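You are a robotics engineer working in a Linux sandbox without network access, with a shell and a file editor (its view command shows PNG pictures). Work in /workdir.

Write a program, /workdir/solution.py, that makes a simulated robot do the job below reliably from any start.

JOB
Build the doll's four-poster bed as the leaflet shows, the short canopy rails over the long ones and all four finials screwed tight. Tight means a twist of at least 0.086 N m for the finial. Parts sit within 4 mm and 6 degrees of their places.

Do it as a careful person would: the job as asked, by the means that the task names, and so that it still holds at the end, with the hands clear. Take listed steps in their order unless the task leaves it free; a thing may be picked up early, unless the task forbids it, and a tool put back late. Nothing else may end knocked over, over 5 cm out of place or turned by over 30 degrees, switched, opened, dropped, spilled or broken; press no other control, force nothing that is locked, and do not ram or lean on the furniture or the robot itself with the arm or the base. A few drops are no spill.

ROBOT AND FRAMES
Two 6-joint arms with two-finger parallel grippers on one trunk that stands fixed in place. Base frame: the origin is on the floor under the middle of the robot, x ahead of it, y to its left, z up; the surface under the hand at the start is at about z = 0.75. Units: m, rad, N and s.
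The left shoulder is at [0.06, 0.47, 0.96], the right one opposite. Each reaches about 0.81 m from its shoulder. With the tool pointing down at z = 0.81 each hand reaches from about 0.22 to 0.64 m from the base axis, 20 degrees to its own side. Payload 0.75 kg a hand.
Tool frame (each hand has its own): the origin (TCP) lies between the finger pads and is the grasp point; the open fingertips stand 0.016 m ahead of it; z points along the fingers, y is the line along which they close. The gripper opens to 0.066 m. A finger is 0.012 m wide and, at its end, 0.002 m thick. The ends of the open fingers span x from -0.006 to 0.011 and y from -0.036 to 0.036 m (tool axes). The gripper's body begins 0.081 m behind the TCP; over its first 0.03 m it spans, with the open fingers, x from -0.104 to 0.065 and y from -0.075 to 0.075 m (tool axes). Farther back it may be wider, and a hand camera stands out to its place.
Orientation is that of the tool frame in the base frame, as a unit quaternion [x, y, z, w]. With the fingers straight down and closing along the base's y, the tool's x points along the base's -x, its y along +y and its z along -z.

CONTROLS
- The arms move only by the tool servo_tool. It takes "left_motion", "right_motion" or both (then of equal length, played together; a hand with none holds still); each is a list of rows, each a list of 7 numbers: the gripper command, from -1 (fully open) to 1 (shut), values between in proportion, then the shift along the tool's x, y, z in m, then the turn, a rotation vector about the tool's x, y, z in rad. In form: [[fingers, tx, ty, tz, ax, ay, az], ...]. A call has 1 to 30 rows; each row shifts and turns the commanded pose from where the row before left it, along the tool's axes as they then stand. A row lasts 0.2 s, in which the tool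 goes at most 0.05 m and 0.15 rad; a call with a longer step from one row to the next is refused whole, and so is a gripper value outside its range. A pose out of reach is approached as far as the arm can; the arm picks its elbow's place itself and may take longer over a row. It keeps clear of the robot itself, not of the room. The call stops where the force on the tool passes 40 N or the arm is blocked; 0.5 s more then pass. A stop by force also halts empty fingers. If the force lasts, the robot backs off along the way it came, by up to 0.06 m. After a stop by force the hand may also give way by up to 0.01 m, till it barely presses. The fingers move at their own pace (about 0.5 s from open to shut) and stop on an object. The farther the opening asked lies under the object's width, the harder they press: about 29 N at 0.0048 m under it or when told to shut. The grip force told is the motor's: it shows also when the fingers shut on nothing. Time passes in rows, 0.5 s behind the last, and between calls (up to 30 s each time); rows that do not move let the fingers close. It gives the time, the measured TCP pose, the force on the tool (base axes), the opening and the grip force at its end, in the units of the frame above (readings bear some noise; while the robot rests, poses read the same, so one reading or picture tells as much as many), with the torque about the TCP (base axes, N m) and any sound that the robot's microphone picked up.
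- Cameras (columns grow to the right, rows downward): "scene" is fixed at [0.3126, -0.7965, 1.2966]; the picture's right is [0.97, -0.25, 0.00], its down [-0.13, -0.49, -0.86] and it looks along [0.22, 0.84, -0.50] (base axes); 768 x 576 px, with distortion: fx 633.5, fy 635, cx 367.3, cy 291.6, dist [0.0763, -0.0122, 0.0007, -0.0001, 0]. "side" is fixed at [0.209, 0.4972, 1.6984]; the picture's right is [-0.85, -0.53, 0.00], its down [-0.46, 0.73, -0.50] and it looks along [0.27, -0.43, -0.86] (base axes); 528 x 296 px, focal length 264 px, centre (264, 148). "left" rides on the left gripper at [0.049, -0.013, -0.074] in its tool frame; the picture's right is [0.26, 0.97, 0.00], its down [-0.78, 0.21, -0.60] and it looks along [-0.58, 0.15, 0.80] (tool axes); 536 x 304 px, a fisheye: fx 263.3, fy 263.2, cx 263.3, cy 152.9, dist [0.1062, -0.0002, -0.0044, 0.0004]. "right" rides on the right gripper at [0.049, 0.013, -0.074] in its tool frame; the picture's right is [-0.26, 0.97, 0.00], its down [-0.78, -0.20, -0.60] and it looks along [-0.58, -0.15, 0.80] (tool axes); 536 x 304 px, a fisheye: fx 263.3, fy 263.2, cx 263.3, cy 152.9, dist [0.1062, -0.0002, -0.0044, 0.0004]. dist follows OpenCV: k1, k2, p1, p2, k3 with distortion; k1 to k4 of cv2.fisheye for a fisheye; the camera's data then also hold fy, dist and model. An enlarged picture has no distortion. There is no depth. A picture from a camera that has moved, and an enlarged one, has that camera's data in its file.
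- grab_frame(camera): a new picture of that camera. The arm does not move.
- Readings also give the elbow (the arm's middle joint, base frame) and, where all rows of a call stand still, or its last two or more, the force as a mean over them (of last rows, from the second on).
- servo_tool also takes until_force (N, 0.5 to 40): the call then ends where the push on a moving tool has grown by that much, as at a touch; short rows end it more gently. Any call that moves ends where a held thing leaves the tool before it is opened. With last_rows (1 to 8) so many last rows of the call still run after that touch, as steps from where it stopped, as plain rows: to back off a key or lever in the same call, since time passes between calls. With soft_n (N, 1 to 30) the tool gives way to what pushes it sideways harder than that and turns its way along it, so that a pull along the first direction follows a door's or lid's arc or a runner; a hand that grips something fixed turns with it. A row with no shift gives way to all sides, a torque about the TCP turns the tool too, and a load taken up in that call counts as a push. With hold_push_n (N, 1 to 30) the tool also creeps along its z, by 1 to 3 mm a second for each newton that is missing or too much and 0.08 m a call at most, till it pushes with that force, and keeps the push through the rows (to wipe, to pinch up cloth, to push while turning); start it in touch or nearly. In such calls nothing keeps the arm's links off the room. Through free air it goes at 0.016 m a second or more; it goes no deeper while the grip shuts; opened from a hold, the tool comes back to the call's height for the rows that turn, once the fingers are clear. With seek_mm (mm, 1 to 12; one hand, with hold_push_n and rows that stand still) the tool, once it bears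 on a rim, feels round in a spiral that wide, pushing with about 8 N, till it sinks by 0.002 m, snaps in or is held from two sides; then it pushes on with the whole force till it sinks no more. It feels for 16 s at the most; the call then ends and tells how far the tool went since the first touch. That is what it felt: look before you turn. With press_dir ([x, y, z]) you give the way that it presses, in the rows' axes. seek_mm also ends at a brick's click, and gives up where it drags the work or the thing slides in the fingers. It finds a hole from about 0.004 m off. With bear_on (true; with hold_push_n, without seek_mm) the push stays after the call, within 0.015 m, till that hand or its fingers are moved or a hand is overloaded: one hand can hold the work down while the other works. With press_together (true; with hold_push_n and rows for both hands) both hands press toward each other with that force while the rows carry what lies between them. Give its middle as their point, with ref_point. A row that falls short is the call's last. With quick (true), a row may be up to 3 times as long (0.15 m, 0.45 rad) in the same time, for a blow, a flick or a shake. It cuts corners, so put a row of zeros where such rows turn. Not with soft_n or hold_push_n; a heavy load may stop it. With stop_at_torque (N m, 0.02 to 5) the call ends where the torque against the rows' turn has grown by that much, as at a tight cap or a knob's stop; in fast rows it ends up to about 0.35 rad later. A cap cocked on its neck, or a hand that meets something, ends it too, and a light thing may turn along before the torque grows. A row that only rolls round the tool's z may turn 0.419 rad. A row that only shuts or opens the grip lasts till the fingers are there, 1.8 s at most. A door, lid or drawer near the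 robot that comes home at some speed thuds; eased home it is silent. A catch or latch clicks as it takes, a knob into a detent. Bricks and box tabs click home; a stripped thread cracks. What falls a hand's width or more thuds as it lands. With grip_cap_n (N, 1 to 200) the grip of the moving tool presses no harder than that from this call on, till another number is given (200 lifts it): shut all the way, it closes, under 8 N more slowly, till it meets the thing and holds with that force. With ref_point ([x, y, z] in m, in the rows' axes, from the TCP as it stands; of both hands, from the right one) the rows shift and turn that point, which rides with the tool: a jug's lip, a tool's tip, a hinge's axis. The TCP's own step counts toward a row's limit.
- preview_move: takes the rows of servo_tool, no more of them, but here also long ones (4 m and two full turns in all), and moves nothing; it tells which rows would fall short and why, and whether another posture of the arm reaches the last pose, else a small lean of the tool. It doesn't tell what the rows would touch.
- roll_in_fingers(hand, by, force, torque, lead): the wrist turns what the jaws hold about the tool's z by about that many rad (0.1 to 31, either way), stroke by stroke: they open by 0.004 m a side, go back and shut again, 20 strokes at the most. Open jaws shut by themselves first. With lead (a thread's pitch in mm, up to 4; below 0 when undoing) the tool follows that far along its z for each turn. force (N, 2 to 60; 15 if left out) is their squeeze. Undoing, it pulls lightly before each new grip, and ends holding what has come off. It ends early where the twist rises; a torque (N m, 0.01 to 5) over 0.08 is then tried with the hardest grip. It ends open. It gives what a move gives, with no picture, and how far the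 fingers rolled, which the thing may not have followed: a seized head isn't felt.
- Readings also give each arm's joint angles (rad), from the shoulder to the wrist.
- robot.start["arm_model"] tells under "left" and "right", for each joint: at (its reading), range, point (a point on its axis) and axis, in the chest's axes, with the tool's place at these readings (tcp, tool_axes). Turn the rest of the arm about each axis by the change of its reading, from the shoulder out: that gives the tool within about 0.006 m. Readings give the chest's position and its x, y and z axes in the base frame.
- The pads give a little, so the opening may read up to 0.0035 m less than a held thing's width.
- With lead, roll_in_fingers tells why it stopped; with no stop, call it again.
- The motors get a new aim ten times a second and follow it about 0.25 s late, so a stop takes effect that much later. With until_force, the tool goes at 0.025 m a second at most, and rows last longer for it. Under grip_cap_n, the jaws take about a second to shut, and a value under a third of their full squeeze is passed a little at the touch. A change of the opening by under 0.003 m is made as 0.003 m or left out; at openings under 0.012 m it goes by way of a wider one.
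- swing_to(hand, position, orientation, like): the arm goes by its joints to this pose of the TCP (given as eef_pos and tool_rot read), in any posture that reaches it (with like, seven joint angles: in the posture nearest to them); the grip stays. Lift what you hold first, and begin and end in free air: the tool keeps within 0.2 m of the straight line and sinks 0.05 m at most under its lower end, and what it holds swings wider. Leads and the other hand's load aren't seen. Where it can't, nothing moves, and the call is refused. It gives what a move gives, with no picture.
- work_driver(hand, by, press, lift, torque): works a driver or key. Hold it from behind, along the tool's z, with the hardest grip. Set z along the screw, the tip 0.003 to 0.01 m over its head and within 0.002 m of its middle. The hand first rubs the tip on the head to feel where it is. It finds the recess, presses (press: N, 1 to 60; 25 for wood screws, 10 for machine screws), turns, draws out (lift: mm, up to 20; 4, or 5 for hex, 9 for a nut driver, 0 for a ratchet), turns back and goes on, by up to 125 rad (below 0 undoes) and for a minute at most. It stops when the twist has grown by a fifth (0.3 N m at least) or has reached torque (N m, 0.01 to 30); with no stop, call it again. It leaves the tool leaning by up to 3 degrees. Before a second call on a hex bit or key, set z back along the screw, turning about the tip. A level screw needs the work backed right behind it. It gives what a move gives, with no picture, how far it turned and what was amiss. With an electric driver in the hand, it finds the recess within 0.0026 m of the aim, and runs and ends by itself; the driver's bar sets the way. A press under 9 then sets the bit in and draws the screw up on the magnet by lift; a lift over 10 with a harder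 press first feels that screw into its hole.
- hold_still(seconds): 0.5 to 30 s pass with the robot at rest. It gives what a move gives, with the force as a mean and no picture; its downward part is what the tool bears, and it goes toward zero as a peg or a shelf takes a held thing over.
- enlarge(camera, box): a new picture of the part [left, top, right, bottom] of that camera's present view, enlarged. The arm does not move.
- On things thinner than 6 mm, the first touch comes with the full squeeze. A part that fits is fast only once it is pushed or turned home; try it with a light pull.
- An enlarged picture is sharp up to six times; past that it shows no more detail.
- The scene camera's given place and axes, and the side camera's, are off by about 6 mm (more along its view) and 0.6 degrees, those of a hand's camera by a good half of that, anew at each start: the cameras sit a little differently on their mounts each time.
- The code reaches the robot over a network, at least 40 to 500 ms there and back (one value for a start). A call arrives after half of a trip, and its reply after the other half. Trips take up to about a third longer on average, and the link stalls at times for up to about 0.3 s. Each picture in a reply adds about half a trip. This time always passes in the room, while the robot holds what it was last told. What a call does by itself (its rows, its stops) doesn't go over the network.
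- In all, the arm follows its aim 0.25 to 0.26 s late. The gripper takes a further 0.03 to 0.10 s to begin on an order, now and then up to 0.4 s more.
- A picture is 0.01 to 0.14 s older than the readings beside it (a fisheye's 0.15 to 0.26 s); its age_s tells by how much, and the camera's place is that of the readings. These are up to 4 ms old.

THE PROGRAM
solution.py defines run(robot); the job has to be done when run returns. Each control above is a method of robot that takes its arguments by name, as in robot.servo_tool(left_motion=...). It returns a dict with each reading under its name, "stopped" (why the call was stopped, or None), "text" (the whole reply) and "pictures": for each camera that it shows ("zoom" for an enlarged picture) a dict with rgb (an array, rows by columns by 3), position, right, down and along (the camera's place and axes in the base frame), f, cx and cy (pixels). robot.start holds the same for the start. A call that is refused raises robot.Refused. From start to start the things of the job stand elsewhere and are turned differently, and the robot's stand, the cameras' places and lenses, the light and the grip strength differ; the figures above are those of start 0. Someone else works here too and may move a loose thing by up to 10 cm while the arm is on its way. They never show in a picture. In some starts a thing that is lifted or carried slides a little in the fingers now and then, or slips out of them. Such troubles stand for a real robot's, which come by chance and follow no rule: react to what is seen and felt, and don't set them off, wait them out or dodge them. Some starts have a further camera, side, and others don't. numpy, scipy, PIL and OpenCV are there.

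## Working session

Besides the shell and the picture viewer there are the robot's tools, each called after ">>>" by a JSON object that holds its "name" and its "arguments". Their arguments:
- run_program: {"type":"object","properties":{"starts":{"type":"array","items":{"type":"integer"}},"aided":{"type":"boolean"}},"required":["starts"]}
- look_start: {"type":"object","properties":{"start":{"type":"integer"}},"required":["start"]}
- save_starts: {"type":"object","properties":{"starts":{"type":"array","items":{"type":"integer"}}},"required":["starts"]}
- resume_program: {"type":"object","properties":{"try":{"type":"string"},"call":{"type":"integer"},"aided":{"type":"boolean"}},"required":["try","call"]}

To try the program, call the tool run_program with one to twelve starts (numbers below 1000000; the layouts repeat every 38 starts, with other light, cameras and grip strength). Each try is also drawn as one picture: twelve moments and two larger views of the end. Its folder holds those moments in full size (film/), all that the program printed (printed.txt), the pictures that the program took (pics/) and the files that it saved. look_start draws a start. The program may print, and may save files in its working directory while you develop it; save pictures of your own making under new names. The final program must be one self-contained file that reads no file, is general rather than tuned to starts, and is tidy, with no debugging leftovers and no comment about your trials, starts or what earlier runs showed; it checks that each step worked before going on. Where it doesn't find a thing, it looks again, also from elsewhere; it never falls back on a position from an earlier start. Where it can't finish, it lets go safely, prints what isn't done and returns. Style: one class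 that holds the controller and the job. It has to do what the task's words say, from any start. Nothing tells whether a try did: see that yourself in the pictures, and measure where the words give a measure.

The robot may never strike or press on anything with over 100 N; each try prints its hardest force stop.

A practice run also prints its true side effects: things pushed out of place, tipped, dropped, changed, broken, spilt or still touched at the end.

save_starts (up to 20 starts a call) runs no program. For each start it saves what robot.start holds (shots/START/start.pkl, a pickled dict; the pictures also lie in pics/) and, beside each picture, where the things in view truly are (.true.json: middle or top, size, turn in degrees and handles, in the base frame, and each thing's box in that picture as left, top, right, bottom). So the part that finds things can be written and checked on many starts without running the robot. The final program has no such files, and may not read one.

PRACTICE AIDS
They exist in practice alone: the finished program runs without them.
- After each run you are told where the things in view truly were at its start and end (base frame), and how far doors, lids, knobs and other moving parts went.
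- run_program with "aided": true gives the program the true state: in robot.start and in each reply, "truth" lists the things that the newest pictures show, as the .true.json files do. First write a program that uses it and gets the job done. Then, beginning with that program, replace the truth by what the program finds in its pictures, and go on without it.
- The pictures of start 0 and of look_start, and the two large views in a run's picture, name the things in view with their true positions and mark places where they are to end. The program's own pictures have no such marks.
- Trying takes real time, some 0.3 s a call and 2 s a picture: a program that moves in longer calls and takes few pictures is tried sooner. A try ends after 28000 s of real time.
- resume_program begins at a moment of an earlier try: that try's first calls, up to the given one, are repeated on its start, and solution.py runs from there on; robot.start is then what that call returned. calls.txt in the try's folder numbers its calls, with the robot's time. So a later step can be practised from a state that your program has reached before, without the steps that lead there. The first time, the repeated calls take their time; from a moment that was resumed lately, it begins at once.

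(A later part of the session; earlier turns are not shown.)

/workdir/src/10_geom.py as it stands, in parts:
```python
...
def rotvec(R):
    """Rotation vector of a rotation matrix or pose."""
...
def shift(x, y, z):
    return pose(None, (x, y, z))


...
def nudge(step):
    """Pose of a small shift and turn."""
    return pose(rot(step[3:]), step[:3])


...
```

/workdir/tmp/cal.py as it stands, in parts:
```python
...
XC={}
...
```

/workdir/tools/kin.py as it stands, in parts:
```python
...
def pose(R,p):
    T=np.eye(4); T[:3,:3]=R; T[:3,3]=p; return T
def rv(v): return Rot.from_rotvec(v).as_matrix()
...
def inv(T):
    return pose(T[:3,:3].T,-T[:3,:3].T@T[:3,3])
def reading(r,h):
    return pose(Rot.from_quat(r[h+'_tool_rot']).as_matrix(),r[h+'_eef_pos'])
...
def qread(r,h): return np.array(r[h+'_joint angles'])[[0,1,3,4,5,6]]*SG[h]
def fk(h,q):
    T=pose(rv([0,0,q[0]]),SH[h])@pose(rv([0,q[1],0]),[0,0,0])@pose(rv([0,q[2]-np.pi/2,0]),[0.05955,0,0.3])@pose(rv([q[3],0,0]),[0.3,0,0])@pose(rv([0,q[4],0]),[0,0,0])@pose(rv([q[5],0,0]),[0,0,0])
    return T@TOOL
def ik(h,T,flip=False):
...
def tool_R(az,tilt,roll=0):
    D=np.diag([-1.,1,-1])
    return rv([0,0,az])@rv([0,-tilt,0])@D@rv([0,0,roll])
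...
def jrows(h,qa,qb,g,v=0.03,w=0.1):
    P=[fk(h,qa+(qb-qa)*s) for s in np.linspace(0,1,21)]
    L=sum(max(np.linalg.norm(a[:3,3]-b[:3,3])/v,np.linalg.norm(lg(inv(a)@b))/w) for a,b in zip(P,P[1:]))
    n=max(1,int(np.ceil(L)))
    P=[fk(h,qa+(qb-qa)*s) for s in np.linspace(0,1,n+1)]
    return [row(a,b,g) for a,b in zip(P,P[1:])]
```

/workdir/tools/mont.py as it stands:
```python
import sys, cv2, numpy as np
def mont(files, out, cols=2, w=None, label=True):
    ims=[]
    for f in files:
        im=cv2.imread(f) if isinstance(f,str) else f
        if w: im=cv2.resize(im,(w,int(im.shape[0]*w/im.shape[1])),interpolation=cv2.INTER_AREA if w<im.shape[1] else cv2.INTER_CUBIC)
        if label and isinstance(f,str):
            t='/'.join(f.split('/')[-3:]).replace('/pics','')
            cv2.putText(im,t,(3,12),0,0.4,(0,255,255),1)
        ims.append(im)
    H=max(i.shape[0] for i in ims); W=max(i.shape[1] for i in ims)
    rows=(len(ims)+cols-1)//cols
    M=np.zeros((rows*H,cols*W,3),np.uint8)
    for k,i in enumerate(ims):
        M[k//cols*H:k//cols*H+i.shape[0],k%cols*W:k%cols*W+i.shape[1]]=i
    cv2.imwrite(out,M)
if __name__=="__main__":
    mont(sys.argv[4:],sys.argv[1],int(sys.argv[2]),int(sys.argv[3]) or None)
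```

```bash
cd /workdir && export OMP_NUM_THREADS=1; cat > tmp/cal2.py <<'EOF'
import sys; sys.path.insert(0,'tmp')
from cal import *
out={}
for s in(0,1,5,9):
  for h in('left','right'):
    W=[v for v in V if v['s']==s and v['h']==h and v['q']>0.68]
    Q=[kin.ik(h,campose(v['p'])@inv(XC[h])) for v in W]
    def res(x):
        F=W[0]['F']@nudge(np.r_[x[0],x[1],0,0,0,x[2]]); out=[]
        for v,q in zip(W,Q):
            C=kin.fk(h,q+x[3:9])@XC[h]@nudge(x[9:15])
            E=inv(F)@C@v['T']@shift(0,0,0.05); out.append(np.r_[(E[:3,3]-[0,0,.05])/0.0003,rotvec(E)/0.002])
        return np.r_[np.ravel(out),x/np.r_[.0005,.0005,.005,[.05]*6,[.004]*3,[.006]*3]]
    r=least_squares(res,np.zeros(15),loss='soft_l1',x_scale=0.001); r=least_squares(res,r.x,loss='cauchy',f_scale=1.5,x_scale=0.001); R=r.fun[:-15].reshape(-1,6)*[.3,.3,.3,2,2,2]
    print(s,h,len(W),np.sqrt((R**2).mean(0)),r.x*1e3)
    out[s,h]=dict(dq=r.x[3:9],X=XC[h]@nudge(r.x[9:15]),XC=XC[h],F=W[0]['F']@nudge(np.r_[r.x[0],r.x[1],0,0,0,r.x[2]]))
pickle.dump(out,open('tmp/cal.pkl','wb'))
EOF
python3 tmp/cal2.py | tail -8
cat tools/kin.py > solution.py; cat >> solution.py <<'EOF'
def campose(p): return pose(np.array([p['right'],p['down'],p['along']]).T,p['position'])
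def run(robot):
    np.set_printoptions(precision=1,suppress=True,linewidth=200)
    st=robot.start; log=[('start',st)]
    cal={h:pickle.load(open('/workdir/tmp/cal.pkl','rb'))[0,h] for h in('left','right')}
    cmd={h:ik(h,reading(st,h)) for h in cal}; G={h:-1 for h in cal}; last=[st]
    def go(h,T,g=None,tag='',**k):
        if g is not None: G[h]=g
        q=ik(h,T)-cal[h]['dq']
        rows=jrows(h,cmd[h],q,G[h],**k)+[[G[h],0,0,0,0,0,0]]*2
        while rows:
            r=robot.servo_tool(**{h+'_motion':rows[:30]}); rows=rows[30:]
            if r['stopped']: print('STOP',r['stopped'])
        d=q-cmd[h]; cmd[h]=q.copy(); last[0]=r
        log.append(('move',h,tag,q.copy(),r)); print(h,tag,np.sign(d),(qread(r,h)-q)*1e3,r[h+'_opening'],r[h+'_grip_force'],r[h+'_contact_force'],[k for k in r if not k.startswith(('left','right','chest')) and k not in('stopped','text','clock','truth','pictures')])
        return r
    def cam(h): return fk(h,qread(last[0],h)+cal[h]['dq'])@cal[h]['X']
    def pic(h,P=None,rad=0.05,box=None,tag=''):
        if box is None:
            if h in cal:
                v=(inv(cam(h))@np.r_[P,1])[:3]; th=np.arctan2(np.hypot(*v[:2]),v[2]); u=np.array([263.3,152.9])+263.3*th*(1+0.1062*th*th)*v[:2]/np.hypot(*v[:2]); w=263*np.arctan(rad/np.linalg.norm(v)); u[1]=np.clip(u[1],10,294)
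                box=[max(0,u[0]-w),u[1]-10,min(536,u[0]+w),u[1]+10]
            else:
                p=st['pictures'][h]; v=(inv(campose(p))@np.r_[P,1])[:3]; u=v[:2]/v[2]*p['f']+[p['cx'],p['cy']]; w=rad/v[2]*p['f']; box=[u[0]-w,max(0,u[1]-w*.75),u[0]+w,u[1]+w*.75]
        try: p=robot.enlarge(camera=h,box=[int(x) for x in box]); log.append(('pic',h,tag,last[0],p))
        except robot.Refused as e: print('refused',tag,e)
    def look(h,P,eye,az,rad,tag):
        best=None
        for a in np.linspace(-np.pi,np.pi,24,endpoint=False):
            z=np.subtract(P,eye); z/=np.linalg.norm(z); x=np.cross([np.cos(a),np.sin(a),0.01],z); x/=np.linalg.norm(x)
            T=pose(np.c_[x,np.cross(z,x),z]@rv([-0.3,0,0]),eye)@inv(cal[h]['X']); q=ik(h,T)
            if q is not None and 0.3<q[4]<2 and abs(q[5])<2.8 and abs(q[3])<2 and (best is None or np.abs(q-cmd[h]).max()<best[0]): best=np.abs(q-cmd[h]).max(),T
        if best is None: print('no view',tag); return
        go(h,best[1],tag=tag); pic(h,P,rad,tag=tag)
    park={h:pose(tool_R(0,0),[0.3,s*0.47,1.08]) for h,s in(('left',1),('right',-1))}
    for h in cmd: go(h,park[h])
    look('left',[0.47,0.35,0.76],[0.42,0.36,1.1],0,0.24,'slat tray')
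    look('left',[0.47,0.35,0.76],[0.36,0.5,1.0],0,0.22,'slat tray')
    look('left',[0.58,0.42,0.77],[0.55,0.42,0.98],0,0.05,'short rail')
    look('left',[0.33,0.04,0.76],[0.3,0.1,1.08],0,0.2,'rail tray')
    look('left',[0.7,0.1,0.85],[0.55,0.45,1.1],0,0.3,'leaflet')
    go('left',pose(tool_R(0.5,0),[0.42,0.6,0.9]))
    for g in(-1,-0.3,0.4,1):
        go('left',pose(tool_R(0.5,0),[0.42,0.6,0.9]),g); pic('left',box=[100,140,430,160],tag='finger'); 
    go('left',park['left'],-1)
    look('right',[0.45,-0.26,0.76],[0.36,-0.3,1.12],0,0.24,'right tray')
    look('right',[0.335,-0.171,0.77],[0.25,-0.25,0.95],0,0.025,'finial')
    pic('right',[0.345,-0.23,0.768],0.035,tag='finial')
    # hand pictures
    P=np.array([0.35,-0.14,1.0])
    go('right',pose(tool_R(0,0),P+[0,0,0.06]))
    look('left',P+[0,0,0.12],[0.35,0.2,1.17],0,0.2,'hand')
    for az in(0,0.8,1.57,3.14):
        go('right',pose(tool_R(az,0),P)); pic('left',P+[0,0,0.11],0.15,tag='hand'); pic('left',P+[0,0,0.03],0.06,tag='hand')
    go('right',pose(tool_R(0,0),P+[0,-0.1,0.06]))
    # post
    R=tool_R(0,0.8); p=np.array([0.585,-0.339,0.917])
    go('right',pose(R,p+[-0.06,0,0.09])); go('right',pose(R,p+[-0.03,0,0.03]),-0.3); go('right',pose(R,p),v=0.01); go('right',pose(R,p),1,'grip'); pic('right',box=[100,140,430,160],tag='post held')
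    for k in range(1,5): go('right',pose(R,p+[0,0,0.012*k]),tag='lift',v=0.005)
    pic('scene',[0.585,-0.339,0.82],0.06,tag='tenon'); pic('scene',[0.585,-0.339,0.78],0.06,tag='hole')
    go('right',pose(R,p+[0,0,0.2])); go('right',pose(tool_R(0.8,0.8),[0.36,0.02,1.2]))
    pic('left',[0.36,0.02,1.05],0.035,tag='tenon'); pic('left',[0.36,0.02,1.2],0.035,tag='stud'); pic('left',[0.36,0.02,1.125],0.11,tag='post')
    pickle.dump(log,open('log.pkl','wb'))
    go('right',pose(R,p+[0,0,0.2])); go('right',pose(R,p+[0,0,0.03])); go('right',pose(R,p+[0,0,0.004]),tag='back',v=0.004); go('right',pose(R,p+[0,0,0.004]),-0.3);go('right',pose(R,p+[-0.06,0,0.09]))
    R=tool_R(0,0.1); p=np.array([0.45,-0.3,0.812])
    go('right',pose(R,p+[-0.03,0,0.2]));go('right',pose(R,p+[0,0,0.05])); go('right',pose(R,p),v=0.01); go('right',pose(R,p),1,'grip'); go('right',pose(R,p+[0,0,0.05]),tag='lift',v=0.005)
    pic('scene',[0.45,-0.3,0.81],0.08,tag='tongue'); pic('right',box=[60,140,470,160],tag='board held')
    go('right',pose(R,p+[-0.03,0,0.25])); go('right',pose(tool_R(0.1,0.1),[0.33,-0.06,1.12])); pic('left',[0.33,-0.06,1.09],0.08,tag='board'); pic('left',[0.37,-0.06,1.065],0.025,tag='board')
    go('right',pose(tool_R(1.5,0.1),[0.33,-0.06,1.12])); pic('left',[0.33,-0.02,1.065],0.025,tag='board')
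    pickle.dump(log,open('log.pkl','wb'))
    # command resync tests
    h='left'; T=pose(tool_R(-0.3,0.5),[0.45,0.35,1.0]); go(h,T)
    def show(tag,r): print(tag,(qread(r,h)-cmd[h])*1e3,r[h+'_contact_force'],r['stopped'])
    def probe():
        for s in(1,-1):
            go(h,fk(h,ik(h,T)-s*0.08)); go(h,T,tag='probe')
    probe()
    r=robot.servo_tool(left_motion=[[-1,0,0,0.005,0,0,0],[-1,0,0,-0.005,0,0,0]],until_force=30); show('until',r); probe()
    F=fk(h,cmd[h]); go(h,park[h])
    r=robot.swing_to(hand=h,position=list(F[:3,3]),orientation=list(Rot.from_matrix(F[:3,:3]).as_quat())); show('swing',r); probe()
    r=robot.servo_tool(left_motion=[[-1,0,0,0.0,0,0,0]]*2,soft_n=5); show('soft',r); probe()
    r=robot.servo_tool(right_motion=[[1,0,0,0.005,0,0,0]]); show('other',r); r=robot.hold_still(seconds=1); show('hold',r); probe()
EOF
```

```text
0 left 16 [0.26 0.24 0.38 4.08 1.93 1.08] [ -0.05  -3.23   9.47  18.83  -4.08   2.48 -44.98  26.59 -29.57   1.85  -2.47   0.31  -5.57  -3.15  -3.12]
0 right 16 [0.37 0.46 0.6  2.27 2.64 1.  ] [  2.72  -0.08   7.13   3.06  -0.89   5.08 -23.96   8.93  -3.34  -0.24   2.15  -2.46   3.66   1.81   1.29]
1 left 17 [0.23 0.27 0.46 2.4  2.46 1.24] [-0.02 -7.29  3.48 -1.76  3.19 -2.54  8.25 40.56 21.42 -1.96  1.16  7.45 -4.78 -1.69 -0.63]
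1 right 16 [0.26 0.25 0.29 2.57 1.97 1.36] [ -0.11  11.5   -2.63 -23.29   0.17  -3.36  51.83 -33.79  17.58  -0.09  -0.86   0.93   5.34   1.42   1.37]
5 left 17 [0.28 0.2  0.45 4.49 2.14 1.12] [ 1.07  0.42  1.61 -1.69  1.7  -3.87  0.19 -1.79 44.68 -0.95 -1.51  1.51  0.21 -1.87 -0.61]
5 right 18 [0.18 0.22 0.24 1.47 2.35 0.9 ] [  0.63  -0.35   9.67  14.55   1.61  -0.01 -41.5   -2.86  18.04  -6.38  -3.18   0.87  -4.15   1.15   1.61]
9 left 16 [0.19 0.24 0.45 2.62 1.88 1.11] [  0.31   0.74   2.57 -30.29   3.36  -2.54  78.69   0.78  23.45   3.6   -1.02   2.38  -3.66   3.     2.13]
9 right 18 [0.52 0.52 0.35 3.13 2.69 0.91] [ -2.79   0.05   5.62   2.64   3.35  -0.27 -26.07  16.6   33.51  -2.89  -1.08  -8.49   1.    -3.55  -1.47]
```

>>> {"name": "run_program", "arguments": {"starts": [0], "aided": true}}

```text
start 0: the program ran to its end; ended at 185 s after 105 calls; force stops 0; side effects: dollbed footboard is still touched; picture: runs/005_start0/film.png
truly, at the start (base frame, m): doll bed frame middle [0.512, 0.051, 0.78], turned -94.0 degrees; bed slat middle [0.326, 0.361, 0.771], turned -94.0 degrees; bed slat middle [0.384, 0.357, 0.771], turned -94.0 degrees; bed slat middle [0.442, 0.353, 0.771], turned -94.0 degrees; bed slat middle [0.5, 0.349, 0.771], turned -94.0 degrees; doll bed headboard middle [0.45, -0.21, 0.811], turned -90.0 degrees; doll bed footboard middle [0.45, -0.3, 0.793], turned -90.0 degrees; bedpost middle [0.585, -0.171, 0.853], turned -90.0 degrees; bedpost middle [0.585, -0.227, 0.853], turned -90.0 degrees; bedpost middle [0.585, -0.283, 0.853], turned -90.0 degrees; bedpost middle [0.585, -0.339, 0.853], turned -90.0 degrees; long canopy rail middle [0.305, 0.044, 0.77], turned -94.0 degrees; short canopy rail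 middle [0.556, 0.345, 0.77], turned -94.0 degrees; long canopy rail middle [0.356, 0.04, 0.77], turned -94.0 degrees; short canopy rail middle [0.61, 0.341, 0.77], turned -94.0 degrees; finial middle [0.335, -0.171, 0.771], turned -90.0 degrees
truly, at the end (base frame, m): doll bed frame middle [0.512, 0.051, 0.78], turned -94.0 degrees; bed slat middle [0.326, 0.361, 0.771], turned -94.0 degrees; bed slat middle [0.384, 0.357, 0.771], turned -94.0 degrees; bed slat middle [0.442, 0.353, 0.771], turned -94.0 degrees; bed slat middle [0.5, 0.349, 0.771], turned -94.0 degrees; doll bed headboard middle [0.447, -0.207, 0.811], turned -91.0 degrees; doll bed footboard middle [0.332, -0.056, 1.076], turned -5.0 degrees; bedpost middle [0.582, -0.17, 0.853], turned -91.0 degrees; bedpost middle [0.581, -0.226, 0.853], turned -91.0 degrees; bedpost middle [0.581, -0.282, 0.853], turned -91.0 degrees; bedpost middle [0.492, -0.33, 0.784], turned -90.0 degrees; long canopy rail middle [0.305, 0.044, 0.77], turned -94.0 degrees; short canopy rail middle [0.556, 0.345, 0.77], turned -94.0 degrees; long canopy rail middle [0.356, 0.04, 0.77], turned -94.0 degrees; short canopy rail middle [0.61, 0.341, 0.77], turned -94.0 degrees; finial middle [0.332, -0.167, 0.771], turned -91.0 degrees
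10.7  3.7] 0.0659 0.1 [0.7, 0.5, -6.7] []
left probe [1. 1. 1. 1. 1. 1.] [  0.9 -13.1  -8.2 -19.6   2.7   7.7] 0.0659 0.1 [1.0, -2.0, 4.4] []
left  [1. 1. 1. 1. 1. 1.] [ -2.1 -15.1  -8.2 -13.6   9.7   6.7] 0.0659 0.1 [0.5, -0.6, 3.5] []
left probe [-1. -1. -1. -1. -1. -1.] [  7.9   8.9  15.8 -12.6  14.7  11.7] 0.0659 0.0 [-0.4, 1.4, -6.3] []
until [  5.9   8.9   8.8 -12.6   7.7   7.7] [-2.4, 0.6, -7.2] None
left  [-1. -1. -1. -1. -1. -1.] [ 16.9  11.9  10.8 -21.6  15.7  21.7] 0.0659 0.0 [0.1, 1.2, -6.0] []
left probe [1. 1. 1. 1. 1. 1.] [ -1.1 -13.1  -6.2 -13.6   2.7   2.7] 0.0659 0.0 [0.6, -1.6, 4.2] []
left  [1. 1. 1. 1. 1. 1.] [ -0.1  -8.1  -9.2 -18.6   0.7   9.7] 0.0659 0.0 [0.6, -0.7, 4.8] []
left probe [-1. -1. -1. -1. -1. -1.] [  0.9  19.9  14.8 -10.6  -1.3   4.7] 0.0659 0.0 [1.0, 0.5, -5.4] []
left  [ 1. -1. -1.  1.  1. -1.] [ -0.2  12.2   8.  -12.   -3.8   0.4] 0.0659 0.0 [0.0, -1.8, -7.0] []
swing [-295.2  284.2   83.     4.  -855.8   -1.6] [1.9, 0.4, 5.3] None
left  [-1.  1.  1. -1. -1. -1.] [-214.1  334.9 -118.2 -563.6 -624.3  768.7] 0.0659 0.1 [-9.4, 4.1, 1.9] []
left probe [1. 1. 1. 1. 1. 1.] [-219.1  404.9 -286.2  223.4 -566.3  -65.3] 0.0659 0.1 [-10.7, 7.9, -1.3] []
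left  [1. 1. 1. 1. 1. 1.] [-234.1  466.9 -462.2  216.4 -460.3 -107.3] 0.0659 0.0 [-13.1, 6.8, -0.6] []
left probe [-1. -1. -1. -1. -1. -1.] [-219.1  443.9 -306.2  249.4 -549.3  -90.3] 0.0659 0.0 [12.2, -8.1, -1.5] []
soft [-219.1  443.9 -306.2  249.4 -549.3  -90.3] [12.4, -8.5, -1.9] None
left  [-1. -1. -1. -1. -1. -1.] [-209.1  388.9 -143.2 -207.6 -628.3  426.7] 0.0659 0.1 [12.2, -7.2, 0.2] []
left probe [1. 1. 1. 1. 1. 1.] [-217.1  415.9 -294.2  275.4 -553.3 -109.3] 0.0659 0.0 [-10.2, 6.7, -0.7] []
left  [1. 1. 1. 1. 1. 1.] [-229.1  475.9 -465.2  241.4 -444.3 -128.3] 0.0659 0.2 [-12.3, 6.3, -0.1] []
left probe [-1. -1. -1. -1. -1. -1.] [-215.1  452.9 -313.2  286.4 -535.3 -119.3] 0.0659 0.0 [11.2, -7.1, -1.8] []
other [-215.1  452.9 -313.2  286.4 -535.3 -119.3] [9.1, -7.2, -1.2] None
hold [-215.1  452.9 -313.2  286.4 -535.3 -119.3] [9.1, -6.0, -1.3] None
left  [-1. -1. -1. -1. -1. -1.] [-205.1  380.9 -137.2 -220.6 -624.3  438.7] 0.0659 0.0 [13.1, -6.8, 0.2] []
left probe [1. 1. 1. 1. 1. 1.] [-215.1  411.9 -293.2  254.4 -547.3  -88.3] 0.0659 0.1 [-7.8, 5.4, -0.3] []
left  [1. 1. 1. 1. 1. 1.] [-232.1  466.9 -449.2  260.4 -451.3 -143.3] 0.0659 0.0 [-11.9, 6.6, 1.1] []
left probe [-1. -1. -1. -1. -1. -1.] [-214.1  445.9 -301.2  288.4 -542.3 -118.3] 0.0659 0.0 [12.1, -6.9, -1.6] []
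```

```bash
cd /workdir && grep -v '^left  \|^right  ' runs/005_start0/printed.txt | cut -c1-170; F=($(ls runs/005_start0/pics/*zoom.png)); echo ${#F[@]}; python3 tools/mont.py tmp/a.png 4 402 ${F[@]:21:12}
```

```text
left slat tray [-1.  1. -1. -1. -1. -1.] [ 7.  -8.5 10.2 -6.2  4.4  7.1] 0.0659 0.1 [-13.2, 3.0, -2.7] []
left slat tray [ 1. -1.  1. -1. -1.  1.] [-6.   0.3 -8.7 -5.6 10.8  0.3] 0.0659 0.0 [2.0, 2.3, 4.2] []
left short rail [-1.  1. -1.  1.  1. -1.] [  6.3  -8.5  13.3 -16.3   2.5   7. ] 0.0659 0.1 [-18.8, 0.3, -1.5] []
left rail tray [-1. -1.  1. -1. -1. -1.] [  1.6  28.9 -19.7   3.7  12.7  -2.3] 0.0659 0.0 [10.0, -9.4, 2.1] []
left leaflet [ 1.  1. -1. -1.  1.  1.] [ -0.  -11.5  24.9  -7.6  -2.9  -5.6] 0.0659 0.0 [-19.6, -4.4, -3.5] []
right right tray [ 1.  1. -1.  1. -1.  1.] [ -9.4  -8.4  12.9   5.5   6.3 -13.1] 0.0659 0.0 [-9.3, -4.9, -3.0] []
right finial [ 1. -1.  1. -1. -1. -1.] [-0.9 16.8 -5.1  5.8 -0.3 -3.4] 0.0659 0.1 [6.9, 8.7, -2.7] []
left hand [-1.  1. -1. -1. -1.  1.] [ 6.5 -9.2  3.8  7.1 11.3 -9.4] 0.0659 0.0 [-10.7, 7.3, -5.1] []
right grip [0. 0. 0. 0. 0. 0.] [  0.5 -12.7  14.1  14.6  -0.1  -5.3] 0.0144 28.8 [-8.1, -2.8, 3.7] []
right lift [ 0. -1. -1.  1.  1. -1.] [ 0.5  8.7 15.5  8.2 -2.7  6.4] 0.0144 28.9 [-5.3, -1.5, -3.9] []
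right lift [ 0. -1. -1.  1.  1. -1.] [ 0.5 28.9 17.4  4.6 -4.3  8.1] 0.0143 29.5 [0.3, -0.7, -7.3] []
right lift [ 0. -1. -1.  1.  1. -1.] [ 0.5 24.9 16.9  7.8  0.4  4.2] 0.0143 28.5 [1.0, -0.6, -7.6] []
right lift [ 0. -1. -1.  1.  1. -1.] [ -2.5  30.7  14.   30.6  -0.4 -19.2] 0.0143 28.9 [1.1, 0.5, -6.8] []
right back [ 0.  1.  1. -1. -1.  1.] [  2.5 -17.4  -6.6  18.    1.3 -12.2] 0.0143 29.4 [-2.0, 0.6, 7.7] []
right grip [0. 0. 0. 0. 0. 0.] [ -3.6  -7.7  -8.2  15.1   5.4 -14.3] 0.0071 28.6 [-1.3, -1.4, 4.7] []
right lift [ 0. -1. -1.  1.  1. -1.] [-1.6 30.6  7.1 10.  -6.  -0.7] 0.0071 29.3 [0.0, -0.7, -7.7] []
left probe [1. 1. 1. 1. 1. 1.] [  0.9 -13.1  -8.2 -19.6   2.7   7.7] 0.0659 0.1 [1.0, -2.0, 4.4] []
left probe [-1. -1. -1. -1. -1. -1.] [  7.9   8.9  15.8 -12.6  14.7  11.7] 0.0659 0.0 [-0.4, 1.4, -6.3] []
until [  5.9   8.9   8.8 -12.6   7.7   7.7] [-2.4, 0.6, -7.2] None
left probe [1. 1. 1. 1. 1. 1.] [ -1.1 -13.1  -6.2 -13.6   2.7   2.7] 0.0659 0.0 [0.6, -1.6, 4.2] []
left probe [-1. -1. -1. -1. -1. -1.] [  0.9  19.9  14.8 -10.6  -1.3   4.7] 0.0659 0.0 [1.0, 0.5, -5.4] []
swing [-295.2  284.2   83.     4.  -855.8   -1.6] [1.9, 0.4, 5.3] None
left probe [1. 1. 1. 1. 1. 1.] [-219.1  404.9 -286.2  223.4 -566.3  -65.3] 0.0659 0.1 [-10.7, 7.9, -1.3] []
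left probe [-1. -1. -1. -1. -1. -1.] [-219.1  443.9 -306.2  249.4 -549.3  -90.3] 0.0659 0.0 [12.2, -8.1, -1.5] []
soft [-219.1  443.9 -306.2  249.4 -549.3  -90.3] [12.4, -8.5, -1.9] None
left probe [1. 1. 1. 1. 1. 1.] [-217.1  415.9 -294.2  275.4 -553.3 -109.3] 0.0659 0.0 [-10.2, 6.7, -0.7] []
left probe [-1. -1. -1. -1. -1. -1.] [-215.1  452.9 -313.2  286.4 -535.3 -119.3] 0.0659 0.0 [11.2, -7.1, -1.8] []
other [-215.1  452.9 -313.2  286.4 -535.3 -119.3] [9.1, -7.2, -1.2] None
hold [-215.1  452.9 -313.2  286.4 -535.3 -119.3] [9.1, -6.0, -1.3] None
left probe [1. 1. 1. 1. 1. 1.] [-215.1  411.9 -293.2  254.4 -547.3  -88.3] 0.0659 0.1 [-7.8, 5.4, -0.3] []
left probe [-1. -1. -1. -1. -1. -1.] [-214.1  445.9 -301.2  288.4 -542.3 -118.3] 0.0659 0.0 [12.1, -6.9, -1.6] []
32
```

View /workdir/tmp/a.png

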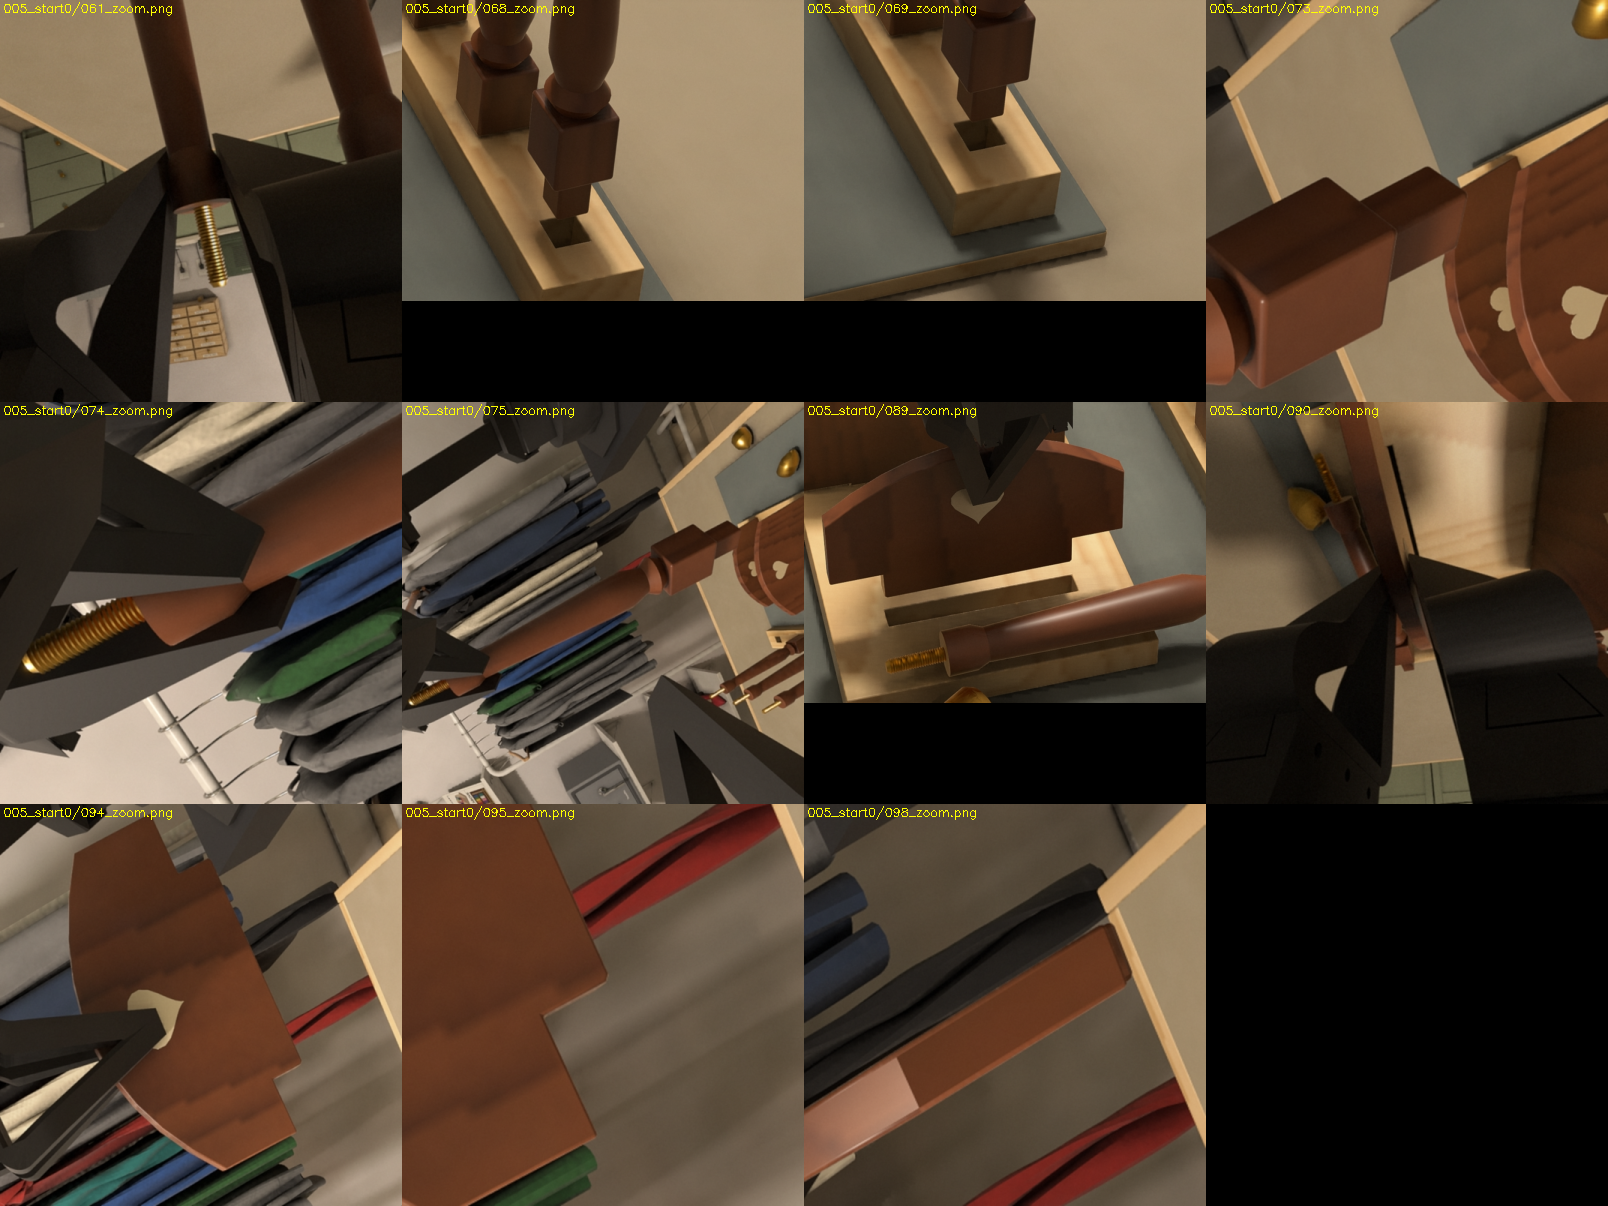

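```bash
cd /workdir && F=($(ls runs/005_start0/pics/*zoom.png)); python3 tools/mont.py tmp/a.png 3 0 ${F[@]:0:5} ${F[@]:9:3} ${F[12]};  python3 tools/mont.py tmp/b.png 3 0 ${F[5]} ${F[7]} ${F[@]:13:7}
```

```text
(no output)
```

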